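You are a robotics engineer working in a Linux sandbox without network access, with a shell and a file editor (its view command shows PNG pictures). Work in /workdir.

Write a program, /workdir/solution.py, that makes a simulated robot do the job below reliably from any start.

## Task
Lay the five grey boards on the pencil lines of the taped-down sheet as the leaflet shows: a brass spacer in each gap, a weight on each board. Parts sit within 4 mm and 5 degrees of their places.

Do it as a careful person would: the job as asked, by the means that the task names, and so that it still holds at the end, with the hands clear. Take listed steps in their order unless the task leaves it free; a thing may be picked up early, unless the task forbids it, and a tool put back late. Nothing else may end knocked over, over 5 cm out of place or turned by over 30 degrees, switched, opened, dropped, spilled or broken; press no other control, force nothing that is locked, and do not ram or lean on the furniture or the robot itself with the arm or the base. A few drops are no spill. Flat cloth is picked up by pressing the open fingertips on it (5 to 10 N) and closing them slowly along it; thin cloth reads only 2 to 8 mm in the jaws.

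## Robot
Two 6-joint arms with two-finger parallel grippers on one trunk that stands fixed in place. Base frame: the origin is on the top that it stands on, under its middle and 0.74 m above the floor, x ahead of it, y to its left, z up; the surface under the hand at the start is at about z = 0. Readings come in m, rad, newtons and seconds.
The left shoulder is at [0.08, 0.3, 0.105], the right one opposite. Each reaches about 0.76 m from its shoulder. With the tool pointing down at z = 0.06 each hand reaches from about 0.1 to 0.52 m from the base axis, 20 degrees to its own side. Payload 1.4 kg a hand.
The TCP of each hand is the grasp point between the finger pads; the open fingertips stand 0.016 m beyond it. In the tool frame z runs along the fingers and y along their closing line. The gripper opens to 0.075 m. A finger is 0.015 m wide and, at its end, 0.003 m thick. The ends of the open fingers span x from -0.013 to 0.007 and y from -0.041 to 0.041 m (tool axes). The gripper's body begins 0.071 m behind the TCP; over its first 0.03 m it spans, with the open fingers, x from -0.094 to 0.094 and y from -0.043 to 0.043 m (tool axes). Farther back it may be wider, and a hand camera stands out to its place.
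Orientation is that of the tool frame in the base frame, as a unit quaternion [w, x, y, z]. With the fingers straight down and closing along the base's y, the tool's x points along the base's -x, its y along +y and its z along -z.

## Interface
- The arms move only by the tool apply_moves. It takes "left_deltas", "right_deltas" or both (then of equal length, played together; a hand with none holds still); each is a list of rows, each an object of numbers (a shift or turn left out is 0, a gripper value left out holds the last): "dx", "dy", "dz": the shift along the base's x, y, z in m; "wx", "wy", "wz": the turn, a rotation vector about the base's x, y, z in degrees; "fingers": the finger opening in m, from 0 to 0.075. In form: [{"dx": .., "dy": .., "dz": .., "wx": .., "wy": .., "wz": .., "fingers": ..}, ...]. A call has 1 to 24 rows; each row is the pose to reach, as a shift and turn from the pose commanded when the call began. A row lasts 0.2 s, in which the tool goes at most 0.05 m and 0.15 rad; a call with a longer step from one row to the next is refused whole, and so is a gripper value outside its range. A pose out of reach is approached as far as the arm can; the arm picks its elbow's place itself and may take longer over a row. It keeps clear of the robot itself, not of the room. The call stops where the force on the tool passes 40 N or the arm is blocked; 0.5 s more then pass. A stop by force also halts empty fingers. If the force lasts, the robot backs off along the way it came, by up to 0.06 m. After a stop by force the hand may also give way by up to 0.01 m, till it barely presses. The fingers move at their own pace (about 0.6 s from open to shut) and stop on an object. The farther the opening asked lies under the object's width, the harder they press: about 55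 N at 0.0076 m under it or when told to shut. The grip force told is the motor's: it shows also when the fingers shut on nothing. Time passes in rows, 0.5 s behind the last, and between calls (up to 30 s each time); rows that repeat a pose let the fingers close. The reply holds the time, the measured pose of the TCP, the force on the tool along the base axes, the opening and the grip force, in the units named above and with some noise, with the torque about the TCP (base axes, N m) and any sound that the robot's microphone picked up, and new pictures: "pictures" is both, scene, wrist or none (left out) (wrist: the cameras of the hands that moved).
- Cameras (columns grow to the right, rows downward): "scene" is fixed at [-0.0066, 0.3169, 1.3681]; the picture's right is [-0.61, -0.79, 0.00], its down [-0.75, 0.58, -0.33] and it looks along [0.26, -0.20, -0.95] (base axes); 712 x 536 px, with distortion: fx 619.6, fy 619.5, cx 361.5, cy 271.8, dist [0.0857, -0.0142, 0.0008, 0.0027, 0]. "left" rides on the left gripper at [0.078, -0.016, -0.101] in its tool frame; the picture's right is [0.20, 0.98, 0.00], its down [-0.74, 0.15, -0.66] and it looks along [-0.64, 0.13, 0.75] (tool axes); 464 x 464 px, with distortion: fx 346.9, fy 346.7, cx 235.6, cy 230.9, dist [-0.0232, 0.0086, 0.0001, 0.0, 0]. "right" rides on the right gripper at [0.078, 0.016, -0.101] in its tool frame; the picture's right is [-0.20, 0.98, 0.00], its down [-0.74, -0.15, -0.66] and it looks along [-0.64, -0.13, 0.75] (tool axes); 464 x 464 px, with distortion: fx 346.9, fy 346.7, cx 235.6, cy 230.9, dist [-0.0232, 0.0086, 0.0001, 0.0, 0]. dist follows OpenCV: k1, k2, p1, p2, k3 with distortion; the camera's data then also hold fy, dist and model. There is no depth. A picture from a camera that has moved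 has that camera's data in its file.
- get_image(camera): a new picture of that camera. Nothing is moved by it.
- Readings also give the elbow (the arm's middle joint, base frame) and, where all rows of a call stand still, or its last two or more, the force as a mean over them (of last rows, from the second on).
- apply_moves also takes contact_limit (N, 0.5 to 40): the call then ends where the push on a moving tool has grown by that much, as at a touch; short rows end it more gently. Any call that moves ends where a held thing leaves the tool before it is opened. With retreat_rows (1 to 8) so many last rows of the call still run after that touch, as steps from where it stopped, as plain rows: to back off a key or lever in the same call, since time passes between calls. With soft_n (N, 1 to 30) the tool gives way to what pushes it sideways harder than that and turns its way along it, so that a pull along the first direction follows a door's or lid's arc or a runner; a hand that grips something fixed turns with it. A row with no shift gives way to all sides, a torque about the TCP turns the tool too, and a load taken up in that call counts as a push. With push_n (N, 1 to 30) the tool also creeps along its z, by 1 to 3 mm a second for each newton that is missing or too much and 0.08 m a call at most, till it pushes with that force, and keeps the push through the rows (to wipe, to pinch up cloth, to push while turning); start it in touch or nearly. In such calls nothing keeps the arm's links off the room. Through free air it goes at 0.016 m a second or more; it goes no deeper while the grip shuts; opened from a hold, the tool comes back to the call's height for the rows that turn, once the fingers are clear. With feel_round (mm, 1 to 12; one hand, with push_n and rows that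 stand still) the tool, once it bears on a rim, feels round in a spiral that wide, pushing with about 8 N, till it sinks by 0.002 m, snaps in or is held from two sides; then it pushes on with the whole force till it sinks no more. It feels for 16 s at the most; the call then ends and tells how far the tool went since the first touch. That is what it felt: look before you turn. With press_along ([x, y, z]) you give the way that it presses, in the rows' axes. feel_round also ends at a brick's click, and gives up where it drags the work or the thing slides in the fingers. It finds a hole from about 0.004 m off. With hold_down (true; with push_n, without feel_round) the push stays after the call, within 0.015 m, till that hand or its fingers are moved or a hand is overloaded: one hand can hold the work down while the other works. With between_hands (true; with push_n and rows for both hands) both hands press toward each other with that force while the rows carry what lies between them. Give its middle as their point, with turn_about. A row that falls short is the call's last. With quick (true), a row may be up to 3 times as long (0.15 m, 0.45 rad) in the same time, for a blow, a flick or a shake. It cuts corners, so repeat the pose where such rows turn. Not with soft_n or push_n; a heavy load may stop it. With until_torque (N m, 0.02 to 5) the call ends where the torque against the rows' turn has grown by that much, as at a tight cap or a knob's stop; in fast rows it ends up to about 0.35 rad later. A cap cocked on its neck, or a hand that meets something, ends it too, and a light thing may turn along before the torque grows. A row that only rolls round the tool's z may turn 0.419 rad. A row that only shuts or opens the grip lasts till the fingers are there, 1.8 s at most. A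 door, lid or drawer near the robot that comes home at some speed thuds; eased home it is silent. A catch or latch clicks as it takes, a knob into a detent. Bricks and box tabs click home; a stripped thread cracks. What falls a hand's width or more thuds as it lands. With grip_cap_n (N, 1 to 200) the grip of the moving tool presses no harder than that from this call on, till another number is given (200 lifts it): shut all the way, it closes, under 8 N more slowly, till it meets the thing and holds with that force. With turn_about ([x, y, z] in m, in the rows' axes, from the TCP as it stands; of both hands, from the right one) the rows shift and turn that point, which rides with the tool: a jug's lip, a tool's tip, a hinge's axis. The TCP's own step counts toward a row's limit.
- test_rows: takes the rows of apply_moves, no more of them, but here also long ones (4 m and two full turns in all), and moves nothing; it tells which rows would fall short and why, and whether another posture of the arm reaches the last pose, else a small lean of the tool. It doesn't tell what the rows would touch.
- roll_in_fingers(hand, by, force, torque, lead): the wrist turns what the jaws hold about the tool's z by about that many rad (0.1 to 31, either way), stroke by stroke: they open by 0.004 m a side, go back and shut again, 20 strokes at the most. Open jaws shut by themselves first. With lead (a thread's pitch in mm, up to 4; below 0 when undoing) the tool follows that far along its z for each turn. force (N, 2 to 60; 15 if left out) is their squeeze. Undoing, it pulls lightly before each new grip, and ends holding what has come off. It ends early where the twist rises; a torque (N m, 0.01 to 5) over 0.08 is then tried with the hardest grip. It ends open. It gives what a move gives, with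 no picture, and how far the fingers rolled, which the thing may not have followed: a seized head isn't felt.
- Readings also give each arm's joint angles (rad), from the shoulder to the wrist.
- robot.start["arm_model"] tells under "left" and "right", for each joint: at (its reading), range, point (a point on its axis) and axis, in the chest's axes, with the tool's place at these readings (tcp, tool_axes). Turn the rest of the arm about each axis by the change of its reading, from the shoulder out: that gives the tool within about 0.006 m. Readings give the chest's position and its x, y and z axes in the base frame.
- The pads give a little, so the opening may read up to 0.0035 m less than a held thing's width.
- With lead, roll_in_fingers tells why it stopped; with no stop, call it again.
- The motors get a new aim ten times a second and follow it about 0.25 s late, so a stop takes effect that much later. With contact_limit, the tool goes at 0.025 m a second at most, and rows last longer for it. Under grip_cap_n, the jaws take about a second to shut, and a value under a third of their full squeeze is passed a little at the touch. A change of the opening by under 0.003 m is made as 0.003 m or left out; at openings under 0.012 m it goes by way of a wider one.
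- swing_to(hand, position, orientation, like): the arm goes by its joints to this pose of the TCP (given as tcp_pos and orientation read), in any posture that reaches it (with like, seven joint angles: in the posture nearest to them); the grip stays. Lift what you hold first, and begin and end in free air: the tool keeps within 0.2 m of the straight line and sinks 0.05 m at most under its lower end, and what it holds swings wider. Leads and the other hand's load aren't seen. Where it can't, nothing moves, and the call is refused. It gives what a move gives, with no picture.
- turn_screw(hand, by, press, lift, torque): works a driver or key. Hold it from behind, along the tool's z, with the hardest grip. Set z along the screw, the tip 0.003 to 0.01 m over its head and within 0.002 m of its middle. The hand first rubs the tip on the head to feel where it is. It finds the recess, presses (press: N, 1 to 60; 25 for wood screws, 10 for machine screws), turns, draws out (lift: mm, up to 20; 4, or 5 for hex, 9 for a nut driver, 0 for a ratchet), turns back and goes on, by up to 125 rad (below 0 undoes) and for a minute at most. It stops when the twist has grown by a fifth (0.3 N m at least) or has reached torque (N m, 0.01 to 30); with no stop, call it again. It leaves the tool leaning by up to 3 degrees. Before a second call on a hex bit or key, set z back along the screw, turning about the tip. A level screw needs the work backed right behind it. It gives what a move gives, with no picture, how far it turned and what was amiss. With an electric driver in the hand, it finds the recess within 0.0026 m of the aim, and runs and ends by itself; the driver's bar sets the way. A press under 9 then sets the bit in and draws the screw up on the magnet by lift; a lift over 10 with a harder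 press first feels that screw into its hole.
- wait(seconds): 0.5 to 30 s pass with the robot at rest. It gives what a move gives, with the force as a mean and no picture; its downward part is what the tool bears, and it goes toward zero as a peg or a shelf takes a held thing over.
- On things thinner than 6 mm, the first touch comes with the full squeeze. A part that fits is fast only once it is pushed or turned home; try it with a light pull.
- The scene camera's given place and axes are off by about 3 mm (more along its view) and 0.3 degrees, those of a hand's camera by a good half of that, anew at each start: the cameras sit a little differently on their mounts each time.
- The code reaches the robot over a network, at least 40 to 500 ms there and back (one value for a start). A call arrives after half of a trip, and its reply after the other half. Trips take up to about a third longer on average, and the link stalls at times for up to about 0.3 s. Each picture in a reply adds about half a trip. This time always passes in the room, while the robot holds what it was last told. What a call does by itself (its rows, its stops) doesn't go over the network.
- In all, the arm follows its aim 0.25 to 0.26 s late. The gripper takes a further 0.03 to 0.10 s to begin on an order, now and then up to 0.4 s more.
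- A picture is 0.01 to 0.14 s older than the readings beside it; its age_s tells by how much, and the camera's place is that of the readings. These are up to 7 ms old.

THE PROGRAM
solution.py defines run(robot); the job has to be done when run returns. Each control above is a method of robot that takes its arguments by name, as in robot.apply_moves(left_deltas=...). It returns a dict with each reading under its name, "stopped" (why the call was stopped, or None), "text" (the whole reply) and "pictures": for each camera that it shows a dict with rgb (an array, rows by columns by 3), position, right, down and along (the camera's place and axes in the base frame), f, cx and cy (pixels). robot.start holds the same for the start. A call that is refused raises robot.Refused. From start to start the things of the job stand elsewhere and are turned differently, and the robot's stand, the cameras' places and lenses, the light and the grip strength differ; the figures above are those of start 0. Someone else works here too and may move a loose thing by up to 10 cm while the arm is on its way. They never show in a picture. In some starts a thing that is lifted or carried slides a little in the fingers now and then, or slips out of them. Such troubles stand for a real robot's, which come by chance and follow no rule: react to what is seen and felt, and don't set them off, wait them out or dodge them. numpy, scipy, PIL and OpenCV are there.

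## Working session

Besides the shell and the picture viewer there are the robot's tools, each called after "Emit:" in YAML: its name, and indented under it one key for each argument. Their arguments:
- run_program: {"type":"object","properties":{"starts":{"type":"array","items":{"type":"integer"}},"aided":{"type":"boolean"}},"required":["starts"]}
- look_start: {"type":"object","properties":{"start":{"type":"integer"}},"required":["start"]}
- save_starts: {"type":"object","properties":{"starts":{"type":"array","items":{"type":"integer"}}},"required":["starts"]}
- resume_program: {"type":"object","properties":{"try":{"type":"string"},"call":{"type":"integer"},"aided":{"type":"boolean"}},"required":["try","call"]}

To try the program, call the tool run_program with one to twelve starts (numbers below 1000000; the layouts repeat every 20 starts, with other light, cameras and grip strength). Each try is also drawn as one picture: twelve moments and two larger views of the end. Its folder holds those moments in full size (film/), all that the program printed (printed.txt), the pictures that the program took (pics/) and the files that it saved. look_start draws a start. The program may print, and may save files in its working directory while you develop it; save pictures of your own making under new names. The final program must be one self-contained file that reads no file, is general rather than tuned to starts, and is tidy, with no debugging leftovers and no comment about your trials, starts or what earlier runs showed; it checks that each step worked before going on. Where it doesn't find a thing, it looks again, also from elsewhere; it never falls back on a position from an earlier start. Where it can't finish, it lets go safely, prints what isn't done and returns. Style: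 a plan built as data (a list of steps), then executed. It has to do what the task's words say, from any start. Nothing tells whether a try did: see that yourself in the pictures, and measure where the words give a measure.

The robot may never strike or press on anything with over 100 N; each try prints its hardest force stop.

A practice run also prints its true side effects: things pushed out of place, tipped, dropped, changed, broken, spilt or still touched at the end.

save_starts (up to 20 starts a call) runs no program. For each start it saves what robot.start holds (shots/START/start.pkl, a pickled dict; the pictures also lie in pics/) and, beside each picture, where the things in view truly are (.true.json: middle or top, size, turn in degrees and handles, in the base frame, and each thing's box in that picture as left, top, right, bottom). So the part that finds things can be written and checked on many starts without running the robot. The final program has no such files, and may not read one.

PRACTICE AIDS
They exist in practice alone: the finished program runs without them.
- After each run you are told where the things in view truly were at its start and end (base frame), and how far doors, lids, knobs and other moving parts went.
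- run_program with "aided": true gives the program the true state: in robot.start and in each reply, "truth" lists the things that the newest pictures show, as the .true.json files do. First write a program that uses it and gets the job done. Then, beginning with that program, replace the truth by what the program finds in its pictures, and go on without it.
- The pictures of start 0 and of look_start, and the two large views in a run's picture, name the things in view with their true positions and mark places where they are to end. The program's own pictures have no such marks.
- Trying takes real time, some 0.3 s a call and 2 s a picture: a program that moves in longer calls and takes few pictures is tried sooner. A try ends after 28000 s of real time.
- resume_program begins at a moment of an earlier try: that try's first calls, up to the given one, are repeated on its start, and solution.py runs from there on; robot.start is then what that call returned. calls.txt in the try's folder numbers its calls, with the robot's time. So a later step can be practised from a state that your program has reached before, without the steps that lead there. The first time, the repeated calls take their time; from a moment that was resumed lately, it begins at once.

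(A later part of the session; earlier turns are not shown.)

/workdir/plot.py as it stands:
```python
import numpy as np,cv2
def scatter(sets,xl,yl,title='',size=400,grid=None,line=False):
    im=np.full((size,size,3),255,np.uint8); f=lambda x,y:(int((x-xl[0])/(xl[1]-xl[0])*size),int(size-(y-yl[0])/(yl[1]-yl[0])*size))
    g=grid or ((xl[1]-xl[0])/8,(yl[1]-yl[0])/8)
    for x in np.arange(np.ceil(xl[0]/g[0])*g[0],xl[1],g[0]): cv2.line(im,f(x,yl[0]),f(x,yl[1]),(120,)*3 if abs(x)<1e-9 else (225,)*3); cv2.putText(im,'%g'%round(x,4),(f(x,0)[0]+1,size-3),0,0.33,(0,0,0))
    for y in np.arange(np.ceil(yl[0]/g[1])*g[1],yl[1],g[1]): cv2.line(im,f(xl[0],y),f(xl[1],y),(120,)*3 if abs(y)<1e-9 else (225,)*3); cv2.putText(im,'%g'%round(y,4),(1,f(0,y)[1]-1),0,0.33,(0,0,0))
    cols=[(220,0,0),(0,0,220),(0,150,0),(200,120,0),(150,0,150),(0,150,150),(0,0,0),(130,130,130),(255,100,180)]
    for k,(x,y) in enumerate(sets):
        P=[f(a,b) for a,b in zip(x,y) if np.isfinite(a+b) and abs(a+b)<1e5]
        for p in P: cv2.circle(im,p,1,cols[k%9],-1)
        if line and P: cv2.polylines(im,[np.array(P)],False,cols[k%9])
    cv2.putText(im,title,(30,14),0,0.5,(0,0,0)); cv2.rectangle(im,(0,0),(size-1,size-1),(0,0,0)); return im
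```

```bash
cd /workdir && export OMP_NUM_THREADS=1 && ls runs/038_start232 | head; cat dl.py | head -120; sed -n 400,450p runs/038_start232/calls.txt | cut -c1-200
```

```text
calls.txt
data.pkl
events.txt
film
film.png
pics
printed.txt
small.gz
solution.py
import pickle,glob,json,time,sys
for _f in sorted(glob.glob('/workdir/src/p*.py')): exec(compile(open(_f).read(),_f,'exec'))
import lib0
from lib0 import sheetof
from plot import scatter
np.set_printoptions(precision=2,suppress=True,linewidth=170)
def alltruth(n):
    out=[]
    for f in glob.glob(f'/workdir/shots/{n%20}/pics/*.true.json'):
        for t in json.load(open(f))['things']:
            if not any(o['name']==t['name'] and length(np.array(o['centre'])-t['centre'])<0.004 for o in out): out.append(t)
    return out
SHEETS=[(.375,.06),(.375,.16),(.375,.16),(.375,.16),(.325,.01),(.375,.26),(.225,.16),(.325,.21),(.375,.06),(.375,.06),(.375,.01),(.375,.26),(.375,.06),(.375,.26),(.375,.16),(.375,.06),(.275,.11),(.275,.21),(.325,.06),(.375,.26)]
def toworld(sheet,n): return sheet@inverse(shift(*SHEETS[n%20],SHEET_HEIGHT))
def mkview(e,white=None,mat=()):
    p=dict(e['picture'],rgb=cv2.imdecode(e['picture']['rgb'],1)); v=View(p,e['camera'],e['white'] if white is None else white,e['hand'],mat=mat); v.tag=e['tag']; v.name=e['name']; v.e=e; return v
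class FakeRobot:
    def __init__(s,n): s.start=pickle.load(open(f'/workdir/shots/{n%20}/start.pkl','rb'))
def mkarms(n,d=None):
    arms=[Arm(FakeRobot(n),k) for k in('left','right')]
    for a in arms:
        if d and a.name in d: a.errors=d[a.name]['errors']; a.nominal_mount=d[a.name]['mount']; a.white=d[a.name]['white']
    return arms
def loadrun(run):
    d=pickle.load(open(f'/workdir/runs/{run}/data.pkl','rb')); n=int(run.split('start')[1]); V=[]
    for e in d['views']:
        if e['tag']=='cal': continue
        v=mkview(e)
        if e['name']=='scene': v=mkview(e,paper_white(v,d['sheet'])); v.doubt=0.005
        V.append(v)
    W=toworld(d['sheet'],n); T=alltruth(n)
    for t in T: t['at']=carried(W,t['centre'])
    return d,V,T
def show(v,gamma=0.75): return (255*np.clip(v.smooth*0.9,0,1)**gamma).astype(np.uint8)
RUNS=[f'007_start{n}' for n in (0,1,3,5,10,11,12,13,16,18)]
KN={'grey floor board':FLOOR,'long wall board':LONG_WALL,'short wall board':SHORT_WALL,'brass spacer':SPACER,'large iron weight':LARGE_WEIGHT,'small iron weight':SMALL_WEIGHT}
KK={k.name:k for k in KN.values()}
def bbmid(th):
    c=np.vstack([s.corners for s in th.kind.solids]); return carried(th.pose,(c.min(0)+c.max(0))/2)
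def overlay(v,things,ctr=None,half=60,z=3,col=(255,0,0)):
    c=np.array([232,232.]) if ctr is None else v.project(ctr); x0,y0=(c-half).round()
    A=np.array([[z,0,(-x0+.5)*z-.5],[0,z,(-y0+.5)*z-.5]]); im=cv2.warpAffine(show(v),A,(int(2*half*z),)*2,flags=cv2.INTER_CUBIC)
    for th in things:
        for st,rows in outline(v,th.kind,th.pose,2).items():
            for u in v.project(rows[:,:3])@A[:,:2].T+A[:,2]: cv2.circle(im,tuple(np.rint(u*16).astype(int)),14,col,-1,cv2.LINE_AA,4)
    return im
def compare(things,T):
    used=set(); out=[]
    for t in T:
        if t['name'] not in KN: continue
        c=[th for th in things if th.kind is KN[t['name']] and length(bbmid(th)-t['at'])<0.03]
        if not c: out.append(f"MISS {t['name']} {t['centre']}"); continue
        th=c[0]; used.add(th); e=(bbmid(th)-t['at'])*1e3; tilt=np.degrees(np.arccos(min(1,abs(th.pose[2,2]) if th.kind.stuff=='card' else th.pose[2,2])))
        if length(e)>4 or abs(tilt-t['tilt'])>8: out.append(f"{th.kind.name} {e.round(1)} {round(tilt)} {t['tilt']}")
    for th in things:
        if th not in used: out.append(f"EXTRA {th.kind.name} {(th.middle*1e3).round()}")
    return '; '.join(out)
def heightmap(room,things=()):
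    h=np.zeros(ROOM_CELLS[:2]); ij=np.rint((room.unseen-ROOM_CORNER)/CELL).astype(int); np.maximum.at(h,(ij[:,0],ij[:,1]),room.unseen[:,2])
    im=cv2.applyColorMap(np.clip(h/0.3*255,0,255).astype(np.uint8),cv2.COLORMAP_TURBO)[::-1,::-1,::-1]; im=cv2.resize(im,None,fx=3,fy=3,interpolation=cv2.INTER_NEAREST).copy()
    px=lambda P:np.rint(np.c_[(ROOM_CELLS[1]-.5-(P[:,1]-ROOM_CORNER[1])/CELL)*3,(ROOM_CELLS[0]-.5-(P[:,0]-ROOM_CORNER[0])/CELL)*3]).astype(np.int32)
    cv2.polylines(im,[px(carried(room.sheet,rectangle(MAT,MAT)))],True,(255,255,255))
    for th in room.things: cv2.polylines(im,[cv2.convexHull(px(np.vstack(th.hulls())))],True,(255,255,0))
    return im
def runtruth(d,upto=10**9):
    out=[]
    for e in d['views'][:upto]:
        for t in e['truth'] or []:
            if not any(o['name']==t['name'] and length(np.array(o['centre'])-t['centre'])<0.004 for o in out): out.append(dict(t))
    return out
def firstsurvey(run):
    d=pickle.load(open(f'/workdir/runs/{run}/data.pkl','rb')); n=int(run.split('start')[1]); E=d['views']
    i0=max(i for i,e in enumerate(E) if e['tag']=='calibrate')+1; i1=i0+1
    while i1<len(E) and E[i1]['tag']=='look_round': i1+=1
    sc=mkview(E[i0]); sc=mkview(E[i0],paper_white(sc,d['sheet'])); sc.doubt=0.005
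    T=runtruth(d,i1); W=toworld(d['sheet'],n)
    for t in T: t['at']=carried(W,t['centre'])
    V=[mkview(e) for e in E[i0+1:i1]]
    for i,v in enumerate(V): v.index=i0+1+i
    return d,sc,V,T
_D={}
def data(run):
    import os,gzip; f=f'/workdir/runs/{run}/data.pkl'
    if run not in _D: _D[run]=pickle.load(open(f,'rb') if os.path.exists(f) else gzip.open(f[:-8]+'small.gz'))
    return _D[run]
def rview(run,i):
    d=data(run); e=d['views'][i]; v=mkview(e,mat=[carried(d['sheet'],rectangle(MAT,MAT))]*(not __import__('os').environ.get('NOMAT'))); v.index=i; v.run=run
    if 'drift' in e: v.camera=inverse(e['drift'])@v.camera
    v.W=toworld(d['sheet'],int(run.split('start')[1])); return v
def truething(v,kind,near):
    c=[t for t in v.e['truth'] if KN.get(t['name']) is kind]
    if not c: return None
    t=min(c,key=lambda t:length(carried(v.W,t['centre'])-near)); at=carried(v.W,t['centre'])
    if length(at-near)>0.03: return None
    R=v.W[:3,:3]@about(Z,(t['yaw']+90)*DEG)
    if kind is FLOOR and t['tilt']>60: R=R@about(X,90*DEG)
    th=Thing(kind,pose(R)); th.pose[:3,3]+=at-bbmid(th); th.t=t; return th
def jobat(run,call):
    """offline job restored at the checkpoint nearest to a call"""
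    d=data(run); n=int(run.split('start')[1]); k=min(d['points'],key=lambda c:abs(c-call)); p=pickle.loads(d['points'][k]); job=Job(FakeRobot(n))
    for a,e,(pic,free) in zip(job.arms,p['arms'],p['sights']):
        a.__dict__.update(e); a.sight=View(dict(pic,rgb=np.zeros((464,464,3),np.uint8)),np.eye(4)); a.sight.free=np.unpackbits(free)[:464*464].reshape(464,464)>0
    job.room=Room(p['sheet'],job.arms,p['white']); job.room.full=np.unpackbits(p['full'])[:job.room.full.size].reshape(ROOM_CELLS)>0
    job.room.things=[Thing(KK[nm],e[0],*([False]*(len(e)==3)+e[1:])) for nm,*e in p['things']]; job.layout=Layout(p['sheet']); job.layout.parts={PLAN[k]:job.room.things[i] for k,i in p['parts'].items()}
    return job
def listing(room): return '; '.join('%s %s t%.0f'%(t.kind.name[0]+t.kind.name.split()[-1][:2],(t.middle*1e3).round(),np.arccos(min(1,abs(t.pose[2,2])))/DEG) for t in room.things)
400 810.2 s apply_moves
401 811.3 s apply_moves
402 812.9 s apply_moves
403 816.1 s apply_moves
404 816.2 s get_image
405 820.3 s apply_moves
406 820.4 s get_image
407 829.5 s apply_moves
408 829.5 s get_image
409 830.8 s apply_moves
410 830.8 s get_image
411 834.1 s apply_moves
412 836.7 s apply_moves
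413 839.1 s apply_moves
414 840.8 s apply_moves
415 841.6 s apply_moves
416 842.8 s apply_moves
417 843.7 s apply_moves
418 846.1 s apply_moves
419 848.5 s apply_moves
420 852.3 s apply_moves
421 852.4 s get_image
422 856.1 s apply_moves
423 856.2 s get_image
424 858.0 s apply_moves
425 858.0 s get_image
426 861.8 s apply_moves
427 861.9 s get_image
428 879.4 s apply_moves
429 879.4 s get_image
430 880.7 s apply_moves
431 880.8 s get_image
432 882.0 s apply_moves
433 882.9 s apply_moves
434 884.2 s apply_moves
435 886.6 s apply_moves
436 888.9 s apply_moves
437 892.5 s apply_moves
438 892.6 s get_image
439 895.6 s apply_moves
440 895.6 s get_image
441 899.2 s apply_moves
442 899.3 s get_image
443 903.3 s apply_moves
444 903.4 s get_image
445 920.3 s apply_moves
446 920.4 s get_image
447 921.5 s apply_moves
448 921.6 s get_image
449 922.9 s apply_moves
450 923.8 s apply_moves
```

```bash
cd /workdir && cat src/p8_handle.py
```

```text
# ---------------------------------------------------------------- handling things

SQUEEZE = {LARGE_WEIGHT: 40, SMALL_WEIGHT: 30, SPACER: 30, FLOOR: 20, LONG_WALL: 10, SHORT_WALL: 10}
PRESS = 2 * MM  # the arm gives by about a millimetre for each newton
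SHUT = 0.8 * MM  # fingers that read less than this hold nothing
RUN_UP, PAD_GIVE = 0.006, 0.4 * MM
SPACER_CREEP = 2 * MM  # slanting fingers shove a spacer ahead by this, times the slant's sine
HOLD_SPREAD = np.array([1.5 * DEG, 4 * DEG, 1 * DEG, 1.5 * MM, 0.5 * MM, 1.5 * MM])


def above_ground(room, tool, width, least):
    """The tool pose, raised as far as needed to keep the fingertips so high over the ground."""
    tips = fingertips(tool, width)
    return shift(0, 0, max((room.ground(tips) + least - tips[:, 2]).max(), 0)) @ tool


def standoff(arm, tool):
    """The pose from which the fingers come in: as far back along them as the arm can go."""
    tools = tool @ shift(np.outer(np.linspace(-APPROACH, -0.014, 5), Z))
    return tools[np.argmax(arm.solve(tools)[1] > 0.01)]


def come_in(room, arm, tool, opening, aim):
    """Bring the open fingers in along a tool pose, and end with an aim at or below it."""
    travel(room, arm, arm.postures(standoff(arm, tool)), opening)
    arm.settle(tool @ shift(0, 0, -0.014), 2.5 * MM)
    arm.ease(line(arm.tool, aim, 0.003), shake=1.3, rest=4)
    if length(difference(tool, arm.tool)[3:]) > 0.007:
        raise Trouble(f"the {arm.name} fingers met something")


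def into_gap(room, thing, tool, opening):
    """The tool pose, shifted sideways if a fingertip would else come down on another board."""
    offsets = np.linspace(-0.007, 0.007, 29)
    tools = tool @ shift(np.outer(offsets, Y))
    faces = np.outer([-1, 1], opening / 2 + FINGER[0, 1:3]).ravel()
    tips = carried(tools, grid(FINGER[0, 3:], faces, FINGER[0, :1]))
    away = [board.kind.solids[0].distance(carried(inverse(board.pose), tips) * [1, 1, 0]).min(1)
            for board in room.things if board.flat or board is thing]
    return tools[(np.minimum(np.min(away, axis=0), 0.003) - 0.05 * np.abs(offsets)).argmax()]


def levelled(tool, opening):
    """The tool pose, rolled about its lower fingertip so that the upper one reaches deeper."""
    tips, roll = fingertips(tool, opening), np.clip(tool[2, 1], -0.12, 0.12)
    return turned(tool, tips[tips[:, 2].argmin()], about(unit(np.cross(Z, tool[:3, 1])), roll))


def squared(held):
    """A pose in the tool frame, after the pads have turned and centred the thing between them."""
    axis = held[:3, np.abs(held[1, :3]).argmax()]
    normal = np.cross(axis, Y) * np.sign(axis[1])
    held = pose(about(unit(normal), np.arcsin(length(normal)))) @ held
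    return shift(0, -held[1, 3], 0) @ held


def pick(room, move):
    """Take hold of a thing and lift it; tells False if, seen closely, it needs another grip."""
    arm, thing, grip = move.arm, move.thing, move.grip
    grasp = inverse(thing.pose) @ move.tool
    drift = locate(room, arm, thing, close_ups(room, arm, thing, move.tool))
    tool = thing.pose @ grasp
    if access(room, arm, tool[None], grip.opening, thing)[0] == np.inf:
        return False
    if thing.kind in WALLS:
        tool = levelled(into_gap(room, thing, tool, grip.opening), grip.opening)
    tool, thing.measured = drift @ tool, False
    try:
        come_in(room, arm, above_ground(room, tool, grip.opening, 0), grip.opening,
                above_ground(room, tool, grip.opening, -PRESS))
        held = inverse(arm.tool) @ drift @ thing.pose
        arm.grip(0, grip_cap_n=SQUEEZE[thing.kind])
        if not max(0.5 * grip.width - 0.004, SHUT) < arm.width < 1.4 * grip.width + 0.004:
            raise Trouble(f"the fingers did not get hold of the {thing.kind.name}")
    except Trouble:
        room.snags = np.vstack([room.snags, tool[:3, 3]])
        raise
    arm.holding, arm.held, thing.fallen = thing, squared(held), False
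    arm.ease(line(arm.tool, shift(0, 0, LIFT) @ arm.tool, 0.004), shake=1.0, rest=0)
    return True


def check_hold(room, arm, chance):
    """Measure how the thing sits in the fingers, for it may slide; gives the look's drift."""
    view, drift = sight(room, arm)
    kind, view = arm.holding.kind, unblocked(room, [view], arm.holding)[0]
    views = [view.but(camera=arm.mount(), doubt=0.05 * MM)]
    held, borne = fit(Thing(kind, arm.held), views, HOLD_SPREAD, 0.005, 0 * X)
    for _ in range(20 * (borne < 0.5)):
        slid = nudged(np.eye(4), chance.normal(0, 3 * HOLD_SPREAD) * [0, 1, 0, 1, 0, 1]) @ arm.held
        other, better = fit(Thing(kind, slid), views, HOLD_SPREAD, 0.008, 0 * X)
        if better > max(borne + 0.1, 0.55):
            held, borne = other, better
    if borne > 0.35:
        arm.held, arm.holding.pose = held, arm.tool @ held
    return drift


def release_pose(room, arm, goal, exact):
    """The best tool pose in which to let go of the held thing."""
    thing = arm.holding
    frames, extra = set_downs(thing.kind, goal, exact)
    tools = frames[:, None] @ thing.kind.symmetries @ inverse(arm.held)
    costs = access(room, arm, tools, release_opening(thing.kind, arm.width), thing) + extra[:, None]
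    nearness = 1 / (1 + 20 * length(goal[:3, 3] - thing.middle))
    costs += 2 * nearness * length(difference(tools, arm.tool)[..., :3])
    if costs.min() == np.inf:
        raise Trouble(f"the {thing.kind.name} cannot be set down as it is held")
    return tools[np.unravel_index(costs.argmin(), costs.shape)]


def put(room, arm, goal, exact, chance):
    """Set the held thing down and withdraw."""
    thing, drift = arm.holding, np.eye(4)
    travel(room, arm, raised(arm, arm.postures(release_pose(room, arm, goal, exact)), 0.035))
    if thing.kind is not FLOOR:
        drift = check_hold(room, arm, chance)
    tool = release_pose(room, arm, goal, exact)
    if length(difference(tool, arm.tool)[:3]) > 15 * DEG:
        travel(room, arm, raised(arm, arm.postures(tool), 0.035))
    arm.settle(shift(0, 0, 0.009) @ drift @ above_ground(room, tool, arm.width, 0))
    if thing.kind is not FLOOR:
        drift = check_hold(room, arm, chance)
        tool = release_pose(room, arm, goal, exact)
    creep = SPACER_CREEP * (thing.kind is SPACER) * tool[:3, 2] * [1, 1, 0]
    tool = drift @ above_ground(room, shift(-1.5 * MM * Z - creep) @ tool, arm.width, 0.5 * MM)
    over = shift(0, 0, arm.tool[2, 3] - tool[2, 3]) @ tool
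    arm.ease([over, over, *line(over, tool, 0.0015)], shake=1.3, rest=5)
    let_go(room, arm)
    thing.pose = goal if exact or thing.kind.stuff == "card" else inverse(drift) @ thing.pose


def let_go(room, arm):
    thing, arm.holding = arm.holding, None
    arm.relax()
    if thing.kind is FLOOR and abs(arm.tool[2, 1]) > 0.5:
        slip_out(room, arm)
    else:
        arm.grip(release_opening(thing.kind, arm.width + 0.001))
        arm.glide(standoff(arm, arm.tool), 0.006)


def slip_out(room, arm):
    """Lower the floor board's near edge on the lower finger, and draw that out from under it."""
    tool = arm.tool
    arm.glide(above_ground(room, tool, WIDEST, 2 * MM), fingers=WIDEST)
    arm.grip(WIDEST)
    tips = fingertips(tool, WIDEST)
    tip, ahead = tips[tips[:, 2].argmin()], unit(tool[:3, 2] * [1, 1, 0])
    pitched = turned(tool, tip, about(np.cross(Z, ahead), np.array([20, 14, 8, 0]) * DEG))
    pitched = pitched[np.argmax(arm.solve(shift(0, 0, 0.02) @ pitched)[1] > 0.03)]
    pitched = above_ground(room, shift(0, 0, -0.02) @ pitched, WIDEST, 2 * MM)
    arm.glide(pitched)
    arm.glide(shift(-0.03 * ahead) @ pitched, 0.008)
    arm.glide(shift(-0.035 * ahead + 0.025 * Z) @ pitched)


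def still_held(arm):
    """Whether the fingers, left to shut until they rest, still stop on something."""
    before = np.inf
    while SHUT < arm.width < before - 0.5 * MM:
        before = arm.width
        arm.grip(0)
    return arm.width > SHUT


def put_down_anywhere(room, arm):
    """Lower the held thing until it touches whatever is under it, and let go."""
    lowest = np.vstack(arm.holding.hulls())[:, 2].min()
    with suppress(Trouble):
        arm.glide(shift(0, 0, room.ground(arm.tool[:3, 3]) - lowest) @ arm.tool, contact_limit=15)
    let_go(room, arm)


def nearest_like(thing, goal):
    """Of the poses that look the same as the thing's, the one nearest to a goal."""
    frames = thing.pose @ thing.kind.symmetries
    return frames[length(difference(frames, goal)[:, :3]).argmin()]


def best_push(room, arms, thing, goal, whim):
    """The arm, grip, edge and end pose of a push that helps a flat board to a goal, or None.

    A board that has little way to go but is askew is pushed past its goal, to be pushed back.
    """
    off = difference(inverse(goal) @ nearest_like(thing, goal), np.eye(4)) * [0, 0, 1, 1, 1, 0]
    thing.pose, yaw = goal @ nudged(np.eye(4), off), np.clip(-off[2], -0.4, 0.4)
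    edges, pushes = np.array([X, Y, -X, -Y]), []
    beyond = edges @ about(Z, -off[2]) @ off[3:]
    ways = np.maximum(beyond, (0.2 * abs(yaw) + beyond) / 2)
    for outward, way in zip(edges, ways):
        if way < min(0.5 * ways.max() + 0.4 * MM, ways.max()):
            continue
        end = thing.pose @ pose(about(Z, yaw), -way * outward)
        grips = pushing_grips(thing.kind, outward)
        ends = np.array([thing.pose @ shift(RUN_UP * outward), end])
        tools = ends[:, None] @ [grip.tool for grip in grips]
        tips = fingertips(shift(0, 0, 1.5 * MM) @ tools[0], grips[0].opening)
        blocked = room.clearance(tips, thing).min(-1) < 0.5 * MM
        for arm in arms:
            costs = access(room, arm, tools, grips[0].opening, thing).sum(0) + whim(arm, grips)
            costs += np.where(blocked, np.inf, [grip.cost for grip in grips])
            costs -= 40 * np.sqrt(way / MM)
            pushes.append((costs.min(), arm, grips[costs.argmin()], outward, end))
    cost, *how = min(pushes, key=lambda entry: entry[0])
    return how if cost < np.inf else None


def push(room, arm, thing, grip, outward, end):
    """Push a flat board by one edge with both fingertips."""
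    drift = locate(room, arm, thing, close_ups(room, arm, thing, thing.pose @ grip.tool))
    start, thing.measured = drift @ thing.pose @ shift(RUN_UP * outward) @ grip.tool, False
    come_in(room, arm, start, grip.opening, shift(0, 0, -PRESS) @ start)
    ahead = -end[:3, :3] @ outward
    target = drift @ shift(PAD_GIVE * ahead) @ end @ grip.tool
    last, aim = shift(0, 0, -PRESS) @ start, shift(-MM * ahead - PRESS * Z) @ target
    for _ in range(6):
        arm.ease(line(last, aim, 0.002), shake=1.0, rest=4)
        rest = difference(target, arm.tool) * [0, 0, 1, 1, 1, 0]
        if rest[3:] @ ahead < 0.4 * MM:
            break
        last, aim = aim, nudged(aim, 0.8 * rest)
    arm.glide(shift(-0.004 * ahead + 0.003 * Z) @ arm.tool, 0.003)
    arm.glide(standoff(arm, arm.tool), 0.006)
    thing.pose = end
```

```bash
cd /workdir && cat src/p9_job.py
```

```text
# ---------------------------------------------------------------- the job

FAR, NEAR, LEFT, RIGHT = (1, 0), (-1, 0), (0, 1), (0, -1)
SIDES = {(0, 0): "middle", FAR: "far", NEAR: "near", LEFT: "left", RIGHT: "right"}


@dataclass(frozen=True)
class Lay:
    """Lay a part in the middle of the sheet, or on the side that `side` points to."""
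    kind: Kind
    side: tuple = (0, 0)

    def __str__(self):
        return f"lay {self.kind.name} ({SIDES[self.side]})"


@dataclass(frozen=True)
class Look:
    """A step that moves no part; `way` names the method of Job that does it."""
    way: str
    what: str

    def __str__(self):
        return f"{self.way} {self.what}"


PLAN = [
    Look("find", "the sheet"),
    Look("calibrate", "the arms"),
    Look("survey", "the table"),
    Lay(FLOOR),
    Lay(LARGE_WEIGHT),
    Lay(LONG_WALL, RIGHT), Lay(LONG_WALL, LEFT),
    Lay(SHORT_WALL, FAR), Lay(SHORT_WALL, NEAR),
    Look("review", "the boards"),
    Lay(SPACER, FAR), Lay(SPACER, LEFT), Lay(SPACER, RIGHT), Lay(SPACER, NEAR),
    Look("review", "the spacers"),
    Lay(SMALL_WEIGHT, FAR), Lay(SMALL_WEIGHT, LEFT),
    Lay(SMALL_WEIGHT, RIGHT), Lay(SMALL_WEIGHT, NEAR),
    Look("review", "the whole layout"),
]

TRIES = 14
EASE = 1.5 * MM  # the gaps are left this much wider than drawn, so that the spacers drop in


class Layout:
    """Where the parts belong on the sheet, and how well those that are there lie."""

    def __init__(self, sheet):
        self.sheet, self.parts = sheet, {}

    def keep_only(self, things):
        self.parts = {step: thing for step, thing in self.parts.items() if thing in things}

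    def place(self, step):
        """A step's place as drawn; its y axis points away from the middle."""
        edge = np.abs(step.side) @ FLOOR_SIZE / 2
        wall = (edge + GAP + WALL_HEIGHT / 2, BOARD / 2)
        out, height = {FLOOR: (0, BOARD / 2), LARGE_WEIGHT: (0, BOARD), LONG_WALL: wall,
                       SHORT_WALL: wall, SPACER: (edge + GAP / 2, BOARD - 0.002),
                       SMALL_WEIGHT: (edge + GAP + 0.028, BOARD)}[step.kind]
        facing = about(Z, np.arctan2(-step.side[0], step.side[1]))
        return self.sheet @ pose(facing) @ shift(0, out, height)

    def gap(self, side):
        """Where the floor's edge and the wall's edge pass the two ends of a spacer's place."""
        place, edges = self.place(Lay(SPACER, side)), []
        for step, sign in ((Lay(FLOOR), -1), (Lay(LONG_WALL if side[1] else SHORT_WALL, side), 1)):
            drawn = self.place(step)
            lies = nearest_like(self.parts[step], drawn) if step in self.parts else drawn
            ends = grid([-0.035, 0.035], [sign * GAP / 2], [0])
            edges.append(carried(inverse(place) @ lies @ inverse(drawn) @ place, ends)[:, 1])
        return np.array(edges)

    def goal(self, step):
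        """A step's place, suited to where the boards before it have come to lie."""
        place = self.place(step)
        if step.kind in WALLS:
            ease = 0 if Lay(SPACER, step.side) in self.parts else EASE
            out = self.gap(step.side)[0].mean() + GAP / 2 + ease
            return place @ shift(0, np.clip(out, 0, 2 * MM), 0)
        if step.kind is SPACER:
            left, right = self.gap(step.side).mean(0)
            return place @ pose(about(Z, (right - left) / 0.07), [0, (left + right) / 2, 0])
        return place

    def offsets(self, step, frame):
        """A part's tilt and turn (degrees) and its shift along, out and up (mm) from a pose."""
        thing = self.parts[step]
        off = difference(inverse(frame) @ nearest_like(thing, frame), np.eye(4))
        yaw = 0 if step.kind.stuff == "iron" else abs(off[2])
        along, out, up = (thing.middle - Thing(step.kind, frame).middle) @ frame[:3, :3] / MM
        return length(off[:2]) / DEG, yaw / DEG, abs(along), abs(out), up

    def miss(self, step):
        """The share of the allowed 4 mm and 5 degrees that a part uses up."""
        _, yaw, along, out, _ = self.offsets(step, self.place(step))
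        return max(np.hypot(along, out) / 4, yaw / 5)

    def lies_well(self, step, leniency):
        """Whether a part lies flat, well within its tolerance, and leaves the next ones room."""
        tilt, yaw, along, out, up = self.offsets(step, self.goal(step))
        if step.kind is FLOOR:
            fault = max(np.hypot(along, out) / 1.3, yaw / 0.9, tilt / 3)
        elif step.kind in WALLS and Lay(SPACER, step.side) not in self.parts:
            fault = max(along / 2, (out + 0.6 * yaw) / 1.3, tilt / 2)
        elif step.kind is SPACER:  # its rib has to be down in the gap
            fault = max((up + tilt / 10) / 1.3, tilt / 7.5)
        else:
            fault = tilt / 4
        return fault < 1 + leniency and self.miss(step) < 0.7 + 0.28 * leniency


class Job:
    def __init__(self, robot):
        self.robot, self.chance = robot, np.random.default_rng(0)
        self.arms = [Arm(robot, name) for name in ("left", "right")]
        self.room = self.layout = None
        self.arm = self.move = self.focus = None  # the arm, move and thing last worked with
        self.looks, self.passed = set(), set()
        self.tries, self.failures = Counter(), Counter()

    def done(self, step):
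        if isinstance(step, Look):
            return step in self.looks
        return self.layout and step in self.layout.parts and self.layout.parts[step].laid

    def next_step(self, plan):
        """The first step that is not done; but a wall lost on its way may cover laid boards."""
        left = [step for step in plan if not self.done(step)]
        urgent = [step for step in left if isinstance(step, Lay) and step.kind in WALLS
                  and self.tries[step] and step not in self.layout.parts]
        return next(iter(urgent[::-1] + left), None)

    def execute(self, plan):
        """Work at the next step, again and again, until none is left."""
        upset = False
        while step := self.next_step(plan):
            if self.tries[step] > TRIES:
                raise Trouble(f"too many tries to {step}")
            try:
                if upset:
                    self.recover()
                    upset = False
                elif isinstance(step, Look):
                    getattr(self, step.way)()
                    self.looks.add(step)
                elif self.lay(step):
                    self.looks -= set(plan[plan.index(step):])
                    self.tries[step] += 1
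            except MISHAPS as trouble:
                print(f"{step}: {trouble}")
                upset = True
                self.tries[step] += 5 if isinstance(trouble, Missing) else 1
            if self.layout:
                self.layout.keep_only(self.room.things)

    # Getting ready.

    def find(self):
        """Draw both arms in, and find the sheet."""
        for arm in self.arms:
            rises = [raised(arm, arm.joints, rise) for rise in (0.03, 0.11) if arm.tool[2, 3] < 0.2]
            arm.follow([*rises, rest_posture(arm)])
        for scene, view in self.overviews():
            if (sheet := find_sheet(view)) is not None:
                self.room = Room(sheet, self.arms, paper_white([scene], sheet))
                self.layout = Layout(sheet)
                self.room.places = [Thing(step.kind, self.layout.place(step))
                                    for step in PLAN if isinstance(step, Lay)]
                return
        raise Trouble("the sheet was not found")

    def calibrate(self):
        for arm in self.arms:
            if not arm.sight:
                calibrate(self.room, self.take(arm))

    def survey(self):
        search(self.room, self.arms, GRIPS, 1, self.chance)

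    def overviews(self):
        """Scene views with the arms here and there, each with a view to seek the sheet in."""
        yield (scene_view(self.arms),) * 2
        for by_hand, arm, bearing in itertools.product((False, True), self.arms, (-40, -65)):
            arm.follow([rest_posture(arm, bearing * DEG)])
            scene = scene_view(self.arms)
            view = hand_view(arm) if by_hand else scene
            arm.follow([rest_posture(arm)])
            yield scene, view

    def take(self, arm):
        """Make this the working arm; the other one gets out of its way."""
        for other in self.arms:
            if other is not arm:
                park(self.room, other)
        self.arm = arm
        return arm

    # Doing a step.

    def lay(self, step):
        """Do the next thing that a step needs; tells whether that was to move its part."""
        thing = self.layout.parts.get(step) or self.adopt(step)
        if thing and not thing.measured:
            self.measure(thing)
        elif thing and self.layout.lies_well(step, self.leniency(step)):
            thing.laid = True
            self.passed.add(step)
        else:
            self.advance(step)
            return True
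        return False

    def leniency(self, step):
        """From 0 to 1: it grows with the tries, and once a part has been found to lie well."""
        return min(self.tries[step] / (TRIES - 2) + 0.3 * (step in self.passed), 1)

    def adopt(self, step):
        """Take a loose thing for a step's part if it lies near enough to be pushed or left."""
        place = self.layout.place(step)
        for thing in self.loose(step.kind):
            off = difference(nearest_like(thing, place), place)
            near = length(off[3:]) < 0.012 and length(off[:3]) < 12 * DEG
            if near or thing.kind is FLOOR and thing.flat and self.room.ground(thing.middle):
                self.layout.parts[step] = thing
                return thing
        return None

    def advance(self, step):
        """Bring a part to its place or nearer to it."""
        def whim(arm, grips):
            return (self.chance.uniform(0, 3 * self.tries[step], len(grips))
                    + [10 * self.failures[step, arm, grip] for grip in grips])

        room, goal, parts = self.room, self.layout.goal(step), self.layout.parts
        self.focus = thing = parts.get(step)
        if thing and thing.flat and (how := best_push(room, self.arms, thing, goal, whim)):
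            push(room, self.take(how[0]), thing, *how[1:])
            return
        things = [thing] if thing else self.loose(step.kind)
        self.focus = self.chance.choice(things)
        self.move = move = best_move(room, self.arms, things, goal, whim)
        self.focus = move.thing
        self.take(move.arm)
        parts.pop(step, None)
        try:
            if pick(room, move):
                put(room, move.arm, move.goal, move.final, self.chance)
                if move.final:
                    parts[step] = move.thing
        except Trouble:
            self.failures[step, move.arm, move.grip] += 1
            raise

    def measure(self, thing):
        """Measure a part on the sheet closely, with the arm that has the better view."""
        self.focus = thing
        lean = self.chance.normal(0, 0.3 * min(self.failures[thing.kind], 2), 3) * [1, 1, 0]
        options = {arm: overlooks(self.room, arm, thing, lean) for arm in self.arms}
        arm = min(self.arms, key=lambda arm: options[arm][0] + 3 * (arm is not self.arm))
        reach = 0.008 if len(self.layout.parts) > 1 else 0.03
        self.failures[thing.kind] += 1
        locate(self.room, self.take(arm), thing, options[arm][1], reach,
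               0.002 if thing.kind is SPACER else 0.3 * MM)
        self.failures[thing.kind] = 0

    def loose(self, kind):
        """The unused things of a kind, those on the sheet first; if none is known it is sought."""
        for thoroughness in range(4):
            things = [thing for thing in self.room.things
                      if thing.kind is kind and thing not in self.layout.parts.values()]
            if things:
                return [thing for thing in things if self.room.ground(thing.middle)] or things
            if thoroughness < 3:
                search(self.room, self.arms, [kind], thoroughness, self.chance)
        raise Missing(f"no {kind.name} was found")

    def look_about(self, middle, radius):
        spots = grid(*[np.arange(-4, 5) * radius / 4] * 2, [0])
        spots = middle * [1, 1, 0] + spots[length(spots) < 1.05 * radius]
        look_round(self.room, self.arms, spots, np.full(len(spots), 1.8), (0.22, 0.28), self.chance)

    def review(self):
        """Look over all that is laid; what seems to have moved is no longer done."""
        self.look_about(self.room.sheet[:3, 3], 0.11)

    # When something goes wrong.

    def empty_hands(self):
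        """Set down what a hand still holds, open the fingers and get them clear."""
        for arm in self.arms:
            if arm.holding and not still_held(arm):
                self.room.things.remove(arm.holding)
                arm.holding = None
            if arm.holding:
                with suppress(*MISHAPS):
                    put(self.room, arm, self.move.goal, False, self.chance)
            if arm.holding:
                put_down_anywhere(self.room, arm)
            if arm.tool[2, 3] < 0.1:
                arm.relax()
                arm.grip(min(arm.width + 0.008, WIDEST))
                with suppress(Trouble):
                    arm.follow([raised(arm, arm.joints, 0.04)])

    def recover(self):
        """Empty the hands, and look what has become of the thing last worked with."""
        self.empty_hands()
        for arm in self.arms:
            with suppress(Trouble):
                arm.find_aim()
        if self.focus:
            self.look_about(self.focus.middle, 0.12)


def run(robot):
    job = Job(robot)
    try:
        job.execute(PLAN)
    except Trouble as trouble:
        print(f"Giving up: {trouble}.")
    with suppress(*MISHAPS):
        job.empty_hands()
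    for arm in job.arms if job.room else ():
        with suppress(*MISHAPS):
            park(job.room, arm)
    left = [str(step) for step in PLAN if not job.done(step)]
    print("Not done: " + ", ".join(left) + "." if left else "All steps are done.")
```

```bash
cd /workdir && export OMP_NUM_THREADS=1 && grep -n "" runs/038_start232/events.txt | awk -F: '{print}' | grep -n "" | head -0; awk '$1>=385 && $1<=432' runs/038_start232/events.txt | cut -c1-260 | head -70; cat t124.py; cat t86.py
```

```text
  386    781   fit locate spacer [122, 123] 0.89 [-0.1 -1.2 -0.1] [-4.5 0.4 0.4]
  391    792   picked, width 0.0116
  393    795   fit put spacer [124] 0.84 [1.2 -0.2 -1.0] [0.4 0.4 0.2]
  398    806   fit put spacer [125] 0.77 [0.2 -0.1 -0.2] [0.2 0.4 0.0]
  402    813   put
  406    820   fit locate spacer [126, 127] 0.90 [-0.1 -0.2 0.4] [-3.0 1.8 0.1]
  406    820   => fault 0.04 [0.1 0.2 0.4] [3.0 -1.8 0.1]
  406    820 ADVANCE spacer (near)
  406    820 MOVE spacer [185.7 -291.7 5.0] right cost 25 tilt 19 w 0.012 relay
  410    831   fit locate spacer [128, 129] 0.94 [-1.2 -0.7 2.3] [-1.6 2.5 -0.6]
  414    841 PRINT lay spacer (near): the fingers did not get hold of the spacer
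  427    862 stock 134 fbo lwa lwa lwe ssp ssp ssp ssp swa swa swe swe swe swe
  427    862 ADVANCE spacer (near)
  427    862 MOVE spacer [139.7 -366.5 9.0] right cost 81 tilt 30 w 0.012 relay
  431    881   fit locate spacer [134, 135] 0.92 [-0.1 -0.7 -0.9] [-1.9 -5.8 0.1]
  431    881   picked, width 0.075
  431    881 ADVANCE spacer (near)
  431    881 PRINT lay spacer (near): no way was found to move a spacer
# t124.py run:view ... : whole views with the things known at the time (or after the fit)
from dl import *
import dl
ims=[]
for a in sys.argv[1:]:
    run,i=a.split(':'); run=run if 'start' in run else sorted(glob.glob(f'runs/*_start{run}'))[-1][5:]; i=int(i)
    if run not in dl._D: dl._D.clear()
    v=rview(run,i); E=data(run)['views']; j=i
    while j+1<len(E) and E[j]['tag']==E[i]['tag'] and all(np.allclose(a[1],b[1]) for a,b in zip(E[j]['things'],E[i]['things'])) and len(E[j]['things'])==len(E[i]['things']): j+=1
    th=[Thing(KK[n],p) for n,p,l,h in E[j]['things']]; th=[t for t in th if v.local(t.middle)[2]>.05]
    im=overlay(v,th,None,232,1); cv2.putText(im,a,(5,18),0,.6,(0,0,255),2); ims.append(im[:380])
ims+=[0*ims[0]]*(-len(ims)%4*(len(ims)>4))
cv2.imwrite('v/a.png',np.vstack([np.hstack(ims[k:k+4]) for k in range(0,len(ims),4)])[...,::-1])
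from dl import *
run=sys.argv[1]; d=data(run); ims=[]
for i in map(int,sys.argv[2:]):
    f=next(f for f in d['fits'] if i in f[2]); th=Thing(KK[f[1]],f[4]); row=[]
    for k in f[2]:
        v=rview(run,k); row.append(overlay(v,[th],th.middle,90,2)); t=truething(v,th.kind,th.middle)
    if t: print(i,'fit',(bbmid(th)*1e3).round(1),'yaw %.0f'%(np.arctan2(th.pose[1,0],th.pose[0,0])/DEG),'tilt %.0f'%(np.arccos(th.pose[2,2])/DEG),'true',(bbmid(t)*1e3).round(1),t.t['yaw'],t.t['tilt'])
    ims.append(np.vstack(row))
cv2.imwrite('v/a.png',np.hstack(ims)[...,::-1])
```

```bash
cd /workdir && export OMP_NUM_THREADS=1 && python t124.py 038_start232:128 038_start232:134 038_start232:135 038_start232:140; cat t130.py; cat src/p2_arm.py
```

```text
from dl import *
import dl
wh=lambda a,g:np.zeros(len(g))
for a in sys.argv[1:]:
    run,c,k=a.split(':'); job=jobat(run,int(c)); st=PLAN[int(k)]; t=time.time(); things=[t for t in job.room.things if t.kind is st.kind and not t.laid]
    try: m=best_move(job.room,job.arms,things,job.layout.goal(st),wh); print(a,st,m.arm.name,round(m.cost),(m.grip.tool[:3,3]*1e3).round(),m.grip.tool[2,:3],'%.1fs'%(time.time()-t))
    except Trouble as e: print(a,e)
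    dl._D.clear()
# ---------------------------------------------------------------- the arms

JOINT_LOW = np.array([-2.583, -1.536, 0.3, -1.536, 0.035, -2.059])
JOINT_HIGH = np.array([3.019, 2.059, 3.054, 1.536, 3.107, 2.059])
SHOULDER = np.array([0.02, 0, 0.105])
UPPER_ARM, FOREARM, WRIST_LINK = 0.264, np.array([0.245, 0, 0.06]), 0.074
WRIST_TO_TCP = np.array([0.044, 0, 0.1663])
LINK_MASSES = (1.4, 1.0, 0.45, 0.4, 0.7)
WIDEST = 0.075
HOME = np.array([0, 25, 75, 80, 90, 0]) * DEG  # here the readings tell the true place of the tool

# Ways in which the true arm differs from its readings: usual value and spread.
ARM_ERRORS = {
    "offset": (np.zeros(6), np.array([1, 0.5, 0.5, 2.5, 2, 3.5]) * DEG),
    "flex": (np.array([0, 0.045, 0.11, 0.2, 0.13, 0]) * DEG,
             np.array([0.001, 0.03, 0.04, 0.1, 0.1, 0.1]) * DEG),
    "play": (np.array([0, 0.18, 0, 0.03, 0.1, 0.04]) * DEG,
             np.array([0.001, 0.1, 0.05, 0.06, 0.06, 0.05]) * DEG),
    "lag": (np.array([-0.07, 0, -0.01, -0.02, 0, -0.035]) * DEG, np.full(6, 0.03 * DEG)),
    "stand": (np.array([-0.1 * DEG, -0.7 * DEG, 0, 0, 0, 0]),
              np.array([0.3 * DEG, 0.45 * DEG, 0.01 * DEG, 7 * MM, 7 * MM, 3 * MM])),
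    "mount": (np.zeros(6), np.array([0.18 * DEG] * 3 + [1.5 * MM, 1.5 * MM, 2.2 * MM])),
}
USUAL_ERRORS, ERROR_SPREAD = (np.array(column) for column in zip(*ARM_ERRORS.values()))
SIGHTING_NOISE = np.array([0.12 * DEG] * 3 + [0.45 * MM] * 3)
# How far (rad) a joint's aim leads before the joint breaks loose, and its N m per rad.
STICTION = np.array([3, 7, 6, 4.5, 5, 7]) * 1e-3
STIFFNESS = np.array([80, 80, 80, 10, 10, 10])


def forward(side, joints):
    """Tool pose, joint places and joint axes of an arm, reckoned from its foot."""
    swing = about(Z, -side * joints[..., 0])
    pitches = np.cumsum(joints[..., 1:4] - [0, np.pi / 2, np.pi / 2], axis=-1)
    upper, fore, link = (swing @ about(Y, pitches[..., i]) for i in range(3))
    shoulder = swing @ SHOULDER
    elbow = shoulder + UPPER_ARM * upper[..., 2]
    knuckle = elbow + fore @ FOREARM
    wrist = knuckle - WRIST_LINK * link[..., 2]
    hand = (link @ about(X, side * (joints[..., 4] - np.pi / 2))
            @ about(Z, side * joints[..., 5]) @ DOWN)
    places = np.stack([shoulder, shoulder, elbow, knuckle, wrist, wrist], axis=-2)
    axes = np.stack([-side * swing[..., 2], swing[..., 1], swing[..., 1], swing[..., 1],
                     side * link[..., 0], -side * hand[..., 2]], axis=-2)
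    return pose(hand, wrist + hand @ WRIST_TO_TCP), places, axes


def backward(side, tool):
    """Joint angles for tool poses, and how much stretch of the arm they leave."""
    wrist = tool[..., :3, 3] - tool[..., :3, :3] @ WRIST_TO_TCP - SHOULDER[2] * Z
    bearing = np.arctan2(wrist[..., 1], wrist[..., 0])
    hand = about(Z, -bearing) @ tool[..., :3, :3] @ DOWN
    pitch = np.arctan2(hand[..., 0, 2], hand[..., 2, 2])
    out = length(wrist[..., :2]) - SHOULDER[0] + WRIST_LINK * np.sin(pitch)
    up = wrist[..., 2] + WRIST_LINK * np.cos(pitch)
    span, a, b = np.hypot(out, up), UPPER_ARM, length(FOREARM)
    shoulder = np.arctan2(out, up) - np.arccos(
        np.clip((a * a + span * span - b * b) / (2 * a * span), -1, 1))
    elbow = np.arctan2(FOREARM[2], FOREARM[0]) + np.arccos(
        np.clip((span * span - a * a - b * b) / (2 * a * b), -1, 1))
    joints = np.stack([-side * bearing, shoulder, elbow, pitch + np.pi - shoulder - elbow,
                       np.pi / 2 - side * np.arcsin(np.clip(hand[..., 1, 2], -1, 1)),
                       side * np.arctan2(hand[..., 1, 0], hand[..., 1, 1])], axis=-1)
    return joints, a + b - span


def bent(side, joints, bend):
    """The joints after a change, of 0.15 rad at most, that moves the tool as `bend` would."""
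    target, change = bend @ forward(side, joints)[0], 0
    for _ in range(3):
        tool, places, axes = forward(side, joints + change)
        slopes = np.concatenate([axes, np.cross(axes, tool[..., None, :3, 3] - places)], axis=-1)
        normal = slopes @ np.swapaxes(slopes, -1, -2) + 1e-4 * np.eye(6)
        change += np.linalg.solve(normal, slopes @ difference(target, tool)[..., None])[..., 0]
        change *= 0.15 / np.maximum(np.abs(change).max(-1, keepdims=True), 0.15)
    return joints + change


def gravity_torques(side, joints, load):
    tool, places, axes = forward(side, joints)
    middles = [(places[..., i, :] + places[..., i + 1, :]) / 2 for i in (1, 2, 3)]
    middles += [places[..., 4, :], places[..., 5, :] + tool[..., :3, :3] @ [0.012, 0, 0.07],
                tool[..., :3, 3]]
    torques = np.zeros(joints.shape)
    for last, (mass, middle) in enumerate(zip(LINK_MASSES + (load,), middles), start=2):
        moment = np.cross(middle[..., None, :] - places, -9.81 * mass * Z)
        torques[..., :last] += (moment * axes).sum(-1)[..., :last]
    return torques


def camera_pose(picture):
    axes = np.array([picture["right"], picture["down"], picture["along"]]).T
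    return pose(Rotation.from_matrix(axes).as_matrix(), picture["position"])


class Arm:
    """One arm. It takes and gives true poses, and makes up for the friction in its joints."""

    def __init__(self, robot, name):
        self.robot, self.name = robot, name
        self.side = 1 if name == "left" else -1
        self.foot = shift(0.06, 0.3 * self.side, 0)
        self.errors, self.sightings = USUAL_ERRORS.copy(), []
        self.doubt = np.diag(ERROR_SPREAD.ravel() ** 2)
        self.trim = np.zeros(6)
        self.holding = self.held = None  # a thing, and its pose in the tool frame
        self.white = self.sight = None  # the paper's colour in its pictures, and their free field
        self.read(robot.start)
        self.nominal_mount = (inverse(self.foot @ forward(self.side, self.joints)[0])
                              @ camera_pose(robot.start["pictures"][name]))

    def read(self, reply, aim=None):
        w, x, y, z = reply[self.name + "_orientation"]
        tool = pose(Rotation.from_quat([x, y, z, w]).as_matrix(), reply[self.name + "_tcp_pos"])
        self.aim, self.width = aim, reply[self.name + "_width"]
        self.note(tool)

    def note(self, reading):
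        """Take in the tool's pose as the motors tell it."""
        self.joints = backward(self.side, inverse(self.foot) @ reading)[0]
        self.aim = self.joints if self.aim is None else self.aim
        self.tool = self.tool_at(self.joints, self.aim - self.joints)
        if self.holding:
            self.holding.pose = self.tool @ self.held

    @property
    def load(self):
        return self.holding.kind.mass if self.holding else 0.0

    # From readings to true poses and back.

    def true_joints(self, joints, push, errors):
        """Where the joints truly stand at some readings; `push` is how far their aims lead."""
        offset, flex, play, lag, stand = errors[:5]

        def slackened(joints, load):
            torques = gravity_torques(self.side, joints, load)
            return joints + offset + flex * torques + play * np.tanh(torques / 0.05)

        lean = pose(turn(stand[:3]))
        back = forward(self.side, HOME)[0] - lean @ forward(self.side, slackened(HOME, 0))[0]
        return bent(self.side, slackened(joints, self.load) + lag * np.tanh(push / 1e-3),
                    shift(back[:3, 3]) @ lean)

    def stand(self, errors):
        return shift(errors[4, 3:]) @ self.foot

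    def tool_at(self, joints, push=0.0, errors=None):
        errors = self.errors if errors is None else errors
        return self.stand(errors) @ forward(self.side, self.true_joints(joints, push, errors))[0]

    def mount(self, errors=None):
        """The camera's pose in the tool frame."""
        return nudged(self.nominal_mount, (self.errors if errors is None else errors)[5])

    def solve(self, tool):
        """Joint readings for true tool poses, and how far (rad) each keeps from a limit."""
        def leeway(joints):
            return np.minimum(joints - JOINT_LOW, JOINT_HIGH - joints).min(-1)

        true, stretch = backward(self.side, inverse(self.stand(self.errors)) @ tool)
        joints = true - self.errors[0]
        near = (stretch > 0) & (leeway(joints) > -0.2)
        for _ in range(4 * near.any()):
            joints[near] += true[near] - self.true_joints(joints[near], 0.0, self.errors)
        return joints, np.minimum(leeway(joints), 8 * stretch)

    def camera_at(self, joints, push, errors):
        return self.tool_at(joints, push, errors) @ self.mount(errors)

    def calibrate(self, camera):
        """Take in that the camera is now seen to have this true pose."""
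        self.sightings.append((self.joints, self.aim - self.joints, camera))
        joints, pushes, cameras = (np.array(column) for column in zip(*self.sightings))
        ahead = shift(0, 0, 0.15)

        def misfit(scaled):
            errors = USUAL_ERRORS + scaled.reshape(-1, 6) * ERROR_SPREAD
            reckoned = self.camera_at(joints, pushes, errors)
            return (difference(reckoned @ ahead, cameras @ ahead) / SIGHTING_NOISE).ravel()

        scaled = ((self.errors - USUAL_ERRORS) / ERROR_SPREAD).ravel()
        ones = np.eye(scaled.size)
        for _ in range(3):
            now = misfit(scaled)
            slopes = np.array([misfit(scaled + 1e-3 * one) - now for one in ones]).T / 1e-3
            weights = 1 / (1 + (now / 3) ** 2) if len(joints) > 5 else np.ones(now.size)
            certainty = slopes.T * weights @ slopes + ones
            scaled = scaled - np.linalg.solve(certainty, slopes.T * weights @ now + scaled)
        self.errors = USUAL_ERRORS + scaled.reshape(-1, 6) * ERROR_SPREAD
        self.doubt = np.linalg.inv(certainty) * np.outer(ERROR_SPREAD, ERROR_SPREAD)
        self.tool = self.tool_at(self.joints, self.aim - self.joints)

    # Moving.

    def send(self, aims, fingers=None, step=0.04, **options):
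        """Command the joints through these aims, in rows that are short enough."""
        rows, last = [], self.aim
        for aim in aims:
            for count in itertools.count(1):
                part = np.linspace(last, aim, count + 1)
                tools = forward(self.side, part)[0]
                steps = difference(tools[1:], tools[:-1])
                if length(steps[:, 3:]).max() < step and length(steps[:, :3]).max() < 0.14:
                    break
            rows += list(part[1:])
            last = aim
        for first in range(0, len(rows), 24):
            part = np.array(rows[first:first + 24])
            steps = difference(forward(self.side, part)[0], forward(self.side, self.aim)[0])
            names = ("wx", "wy", "wz", "dx", "dy", "dz")
            deltas = [dict(zip(names, (row / ([DEG] * 3 + [1] * 3)).tolist())) for row in steps]
            if fingers is not None:
                deltas = [dict(row, fingers=float(fingers)) for row in deltas]
            try:
                reply = self.robot.apply_moves(**{self.name + "_deltas": deltas}, **options)
            except self.robot.Refused as refusal:
                raise Trouble(f"a move of the {self.name} arm was refused ({refusal})") from None
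            stopped = reply["stopped"] or ("out of reach" in reply["text"] and "out of reach")
            self.read(reply, None if stopped else part[-1])
            if stopped:
                raise Trouble(f"the {self.name} arm stopped short ({stopped})")

    def sag(self, joints):
        """How far the joints' aims have to lead to bear the load."""
        empty, laden = (gravity_torques(self.side, joints, load) for load in (0, self.load))
        return (empty - laden) / STIFFNESS + self.trim

    def follow(self, path, **options):
        """Pass through joint readings; each joint's aim leads by its friction."""
        path = np.array(path)
        leads = STICTION / 2 * np.tanh(np.diff(path, axis=0, prepend=[self.joints]) / 2e-3)
        self.send(path + leads + self.sag(path), **options)

    def postures(self, tools):
        """Joint readings that reach tool poses, or very nearly so."""
        joints, room = self.solve(np.asarray(tools))
        if room.min() < -0.02:
            raise Trouble(f"the {self.name} arm cannot reach there")
        return np.clip(joints, JOINT_LOW + 0.005, JOINT_HIGH - 0.005)

    def glide(self, tool, step=0.012, **options):
        """Move the tool in a straight line."""
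        self.follow(self.postures(line(self.tool, tool, step)), **options)

    def ease(self, tools, shake=1.8, rest=8, **options):
        """Move through poses while a fading shake keeps the joints from sticking."""
        path = self.postures([*tools, *[tools[-1]] * rest])
        rows = np.arange(len(path))
        sizes = np.interp(rows - len(path), [-rest - 2, -2, -1], [shake, 0.5, 0])
        shakes = np.outer(sizes * (-1) ** rows, STICTION * [1, 1, 1, -1, 1, 1])
        self.send(path + shakes + self.sag(path), **options)

    def settle(self, tool, within=1.5 * MM, **options):
        """Come to rest at a pose in free air, and learn what the aims need for that."""
        for _ in range(4):
            self.ease(line(self.tool, tool, 0.008), **options)
            miss = length(difference(tool, self.tool)[3:])
            if miss < 0.012:
                lack = self.postures(tool) - self.joints
                self.trim = np.clip(self.trim + 0.6 * lack, -0.03, 0.03)
            if miss < within:
                break
        if miss > within + 4 * MM:
            self.trim = np.zeros(6)
            raise Trouble(f"the {self.name} hand is held up by something")

    def grip(self, fingers, **options):
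        self.send([self.aim] * 2, fingers=fingers, **options)

    def relax(self):
        """Stop pressing on whatever the tool touches."""
        self.send([self.joints + self.trim])

    def find_aim(self):
        """After a mishap the aim is in doubt: it is where the arm comes to rest in free air."""
        self.trim = np.zeros(6)
        self.ease([self.tool_at(self.aim)])
        self.aim = self.joints
```

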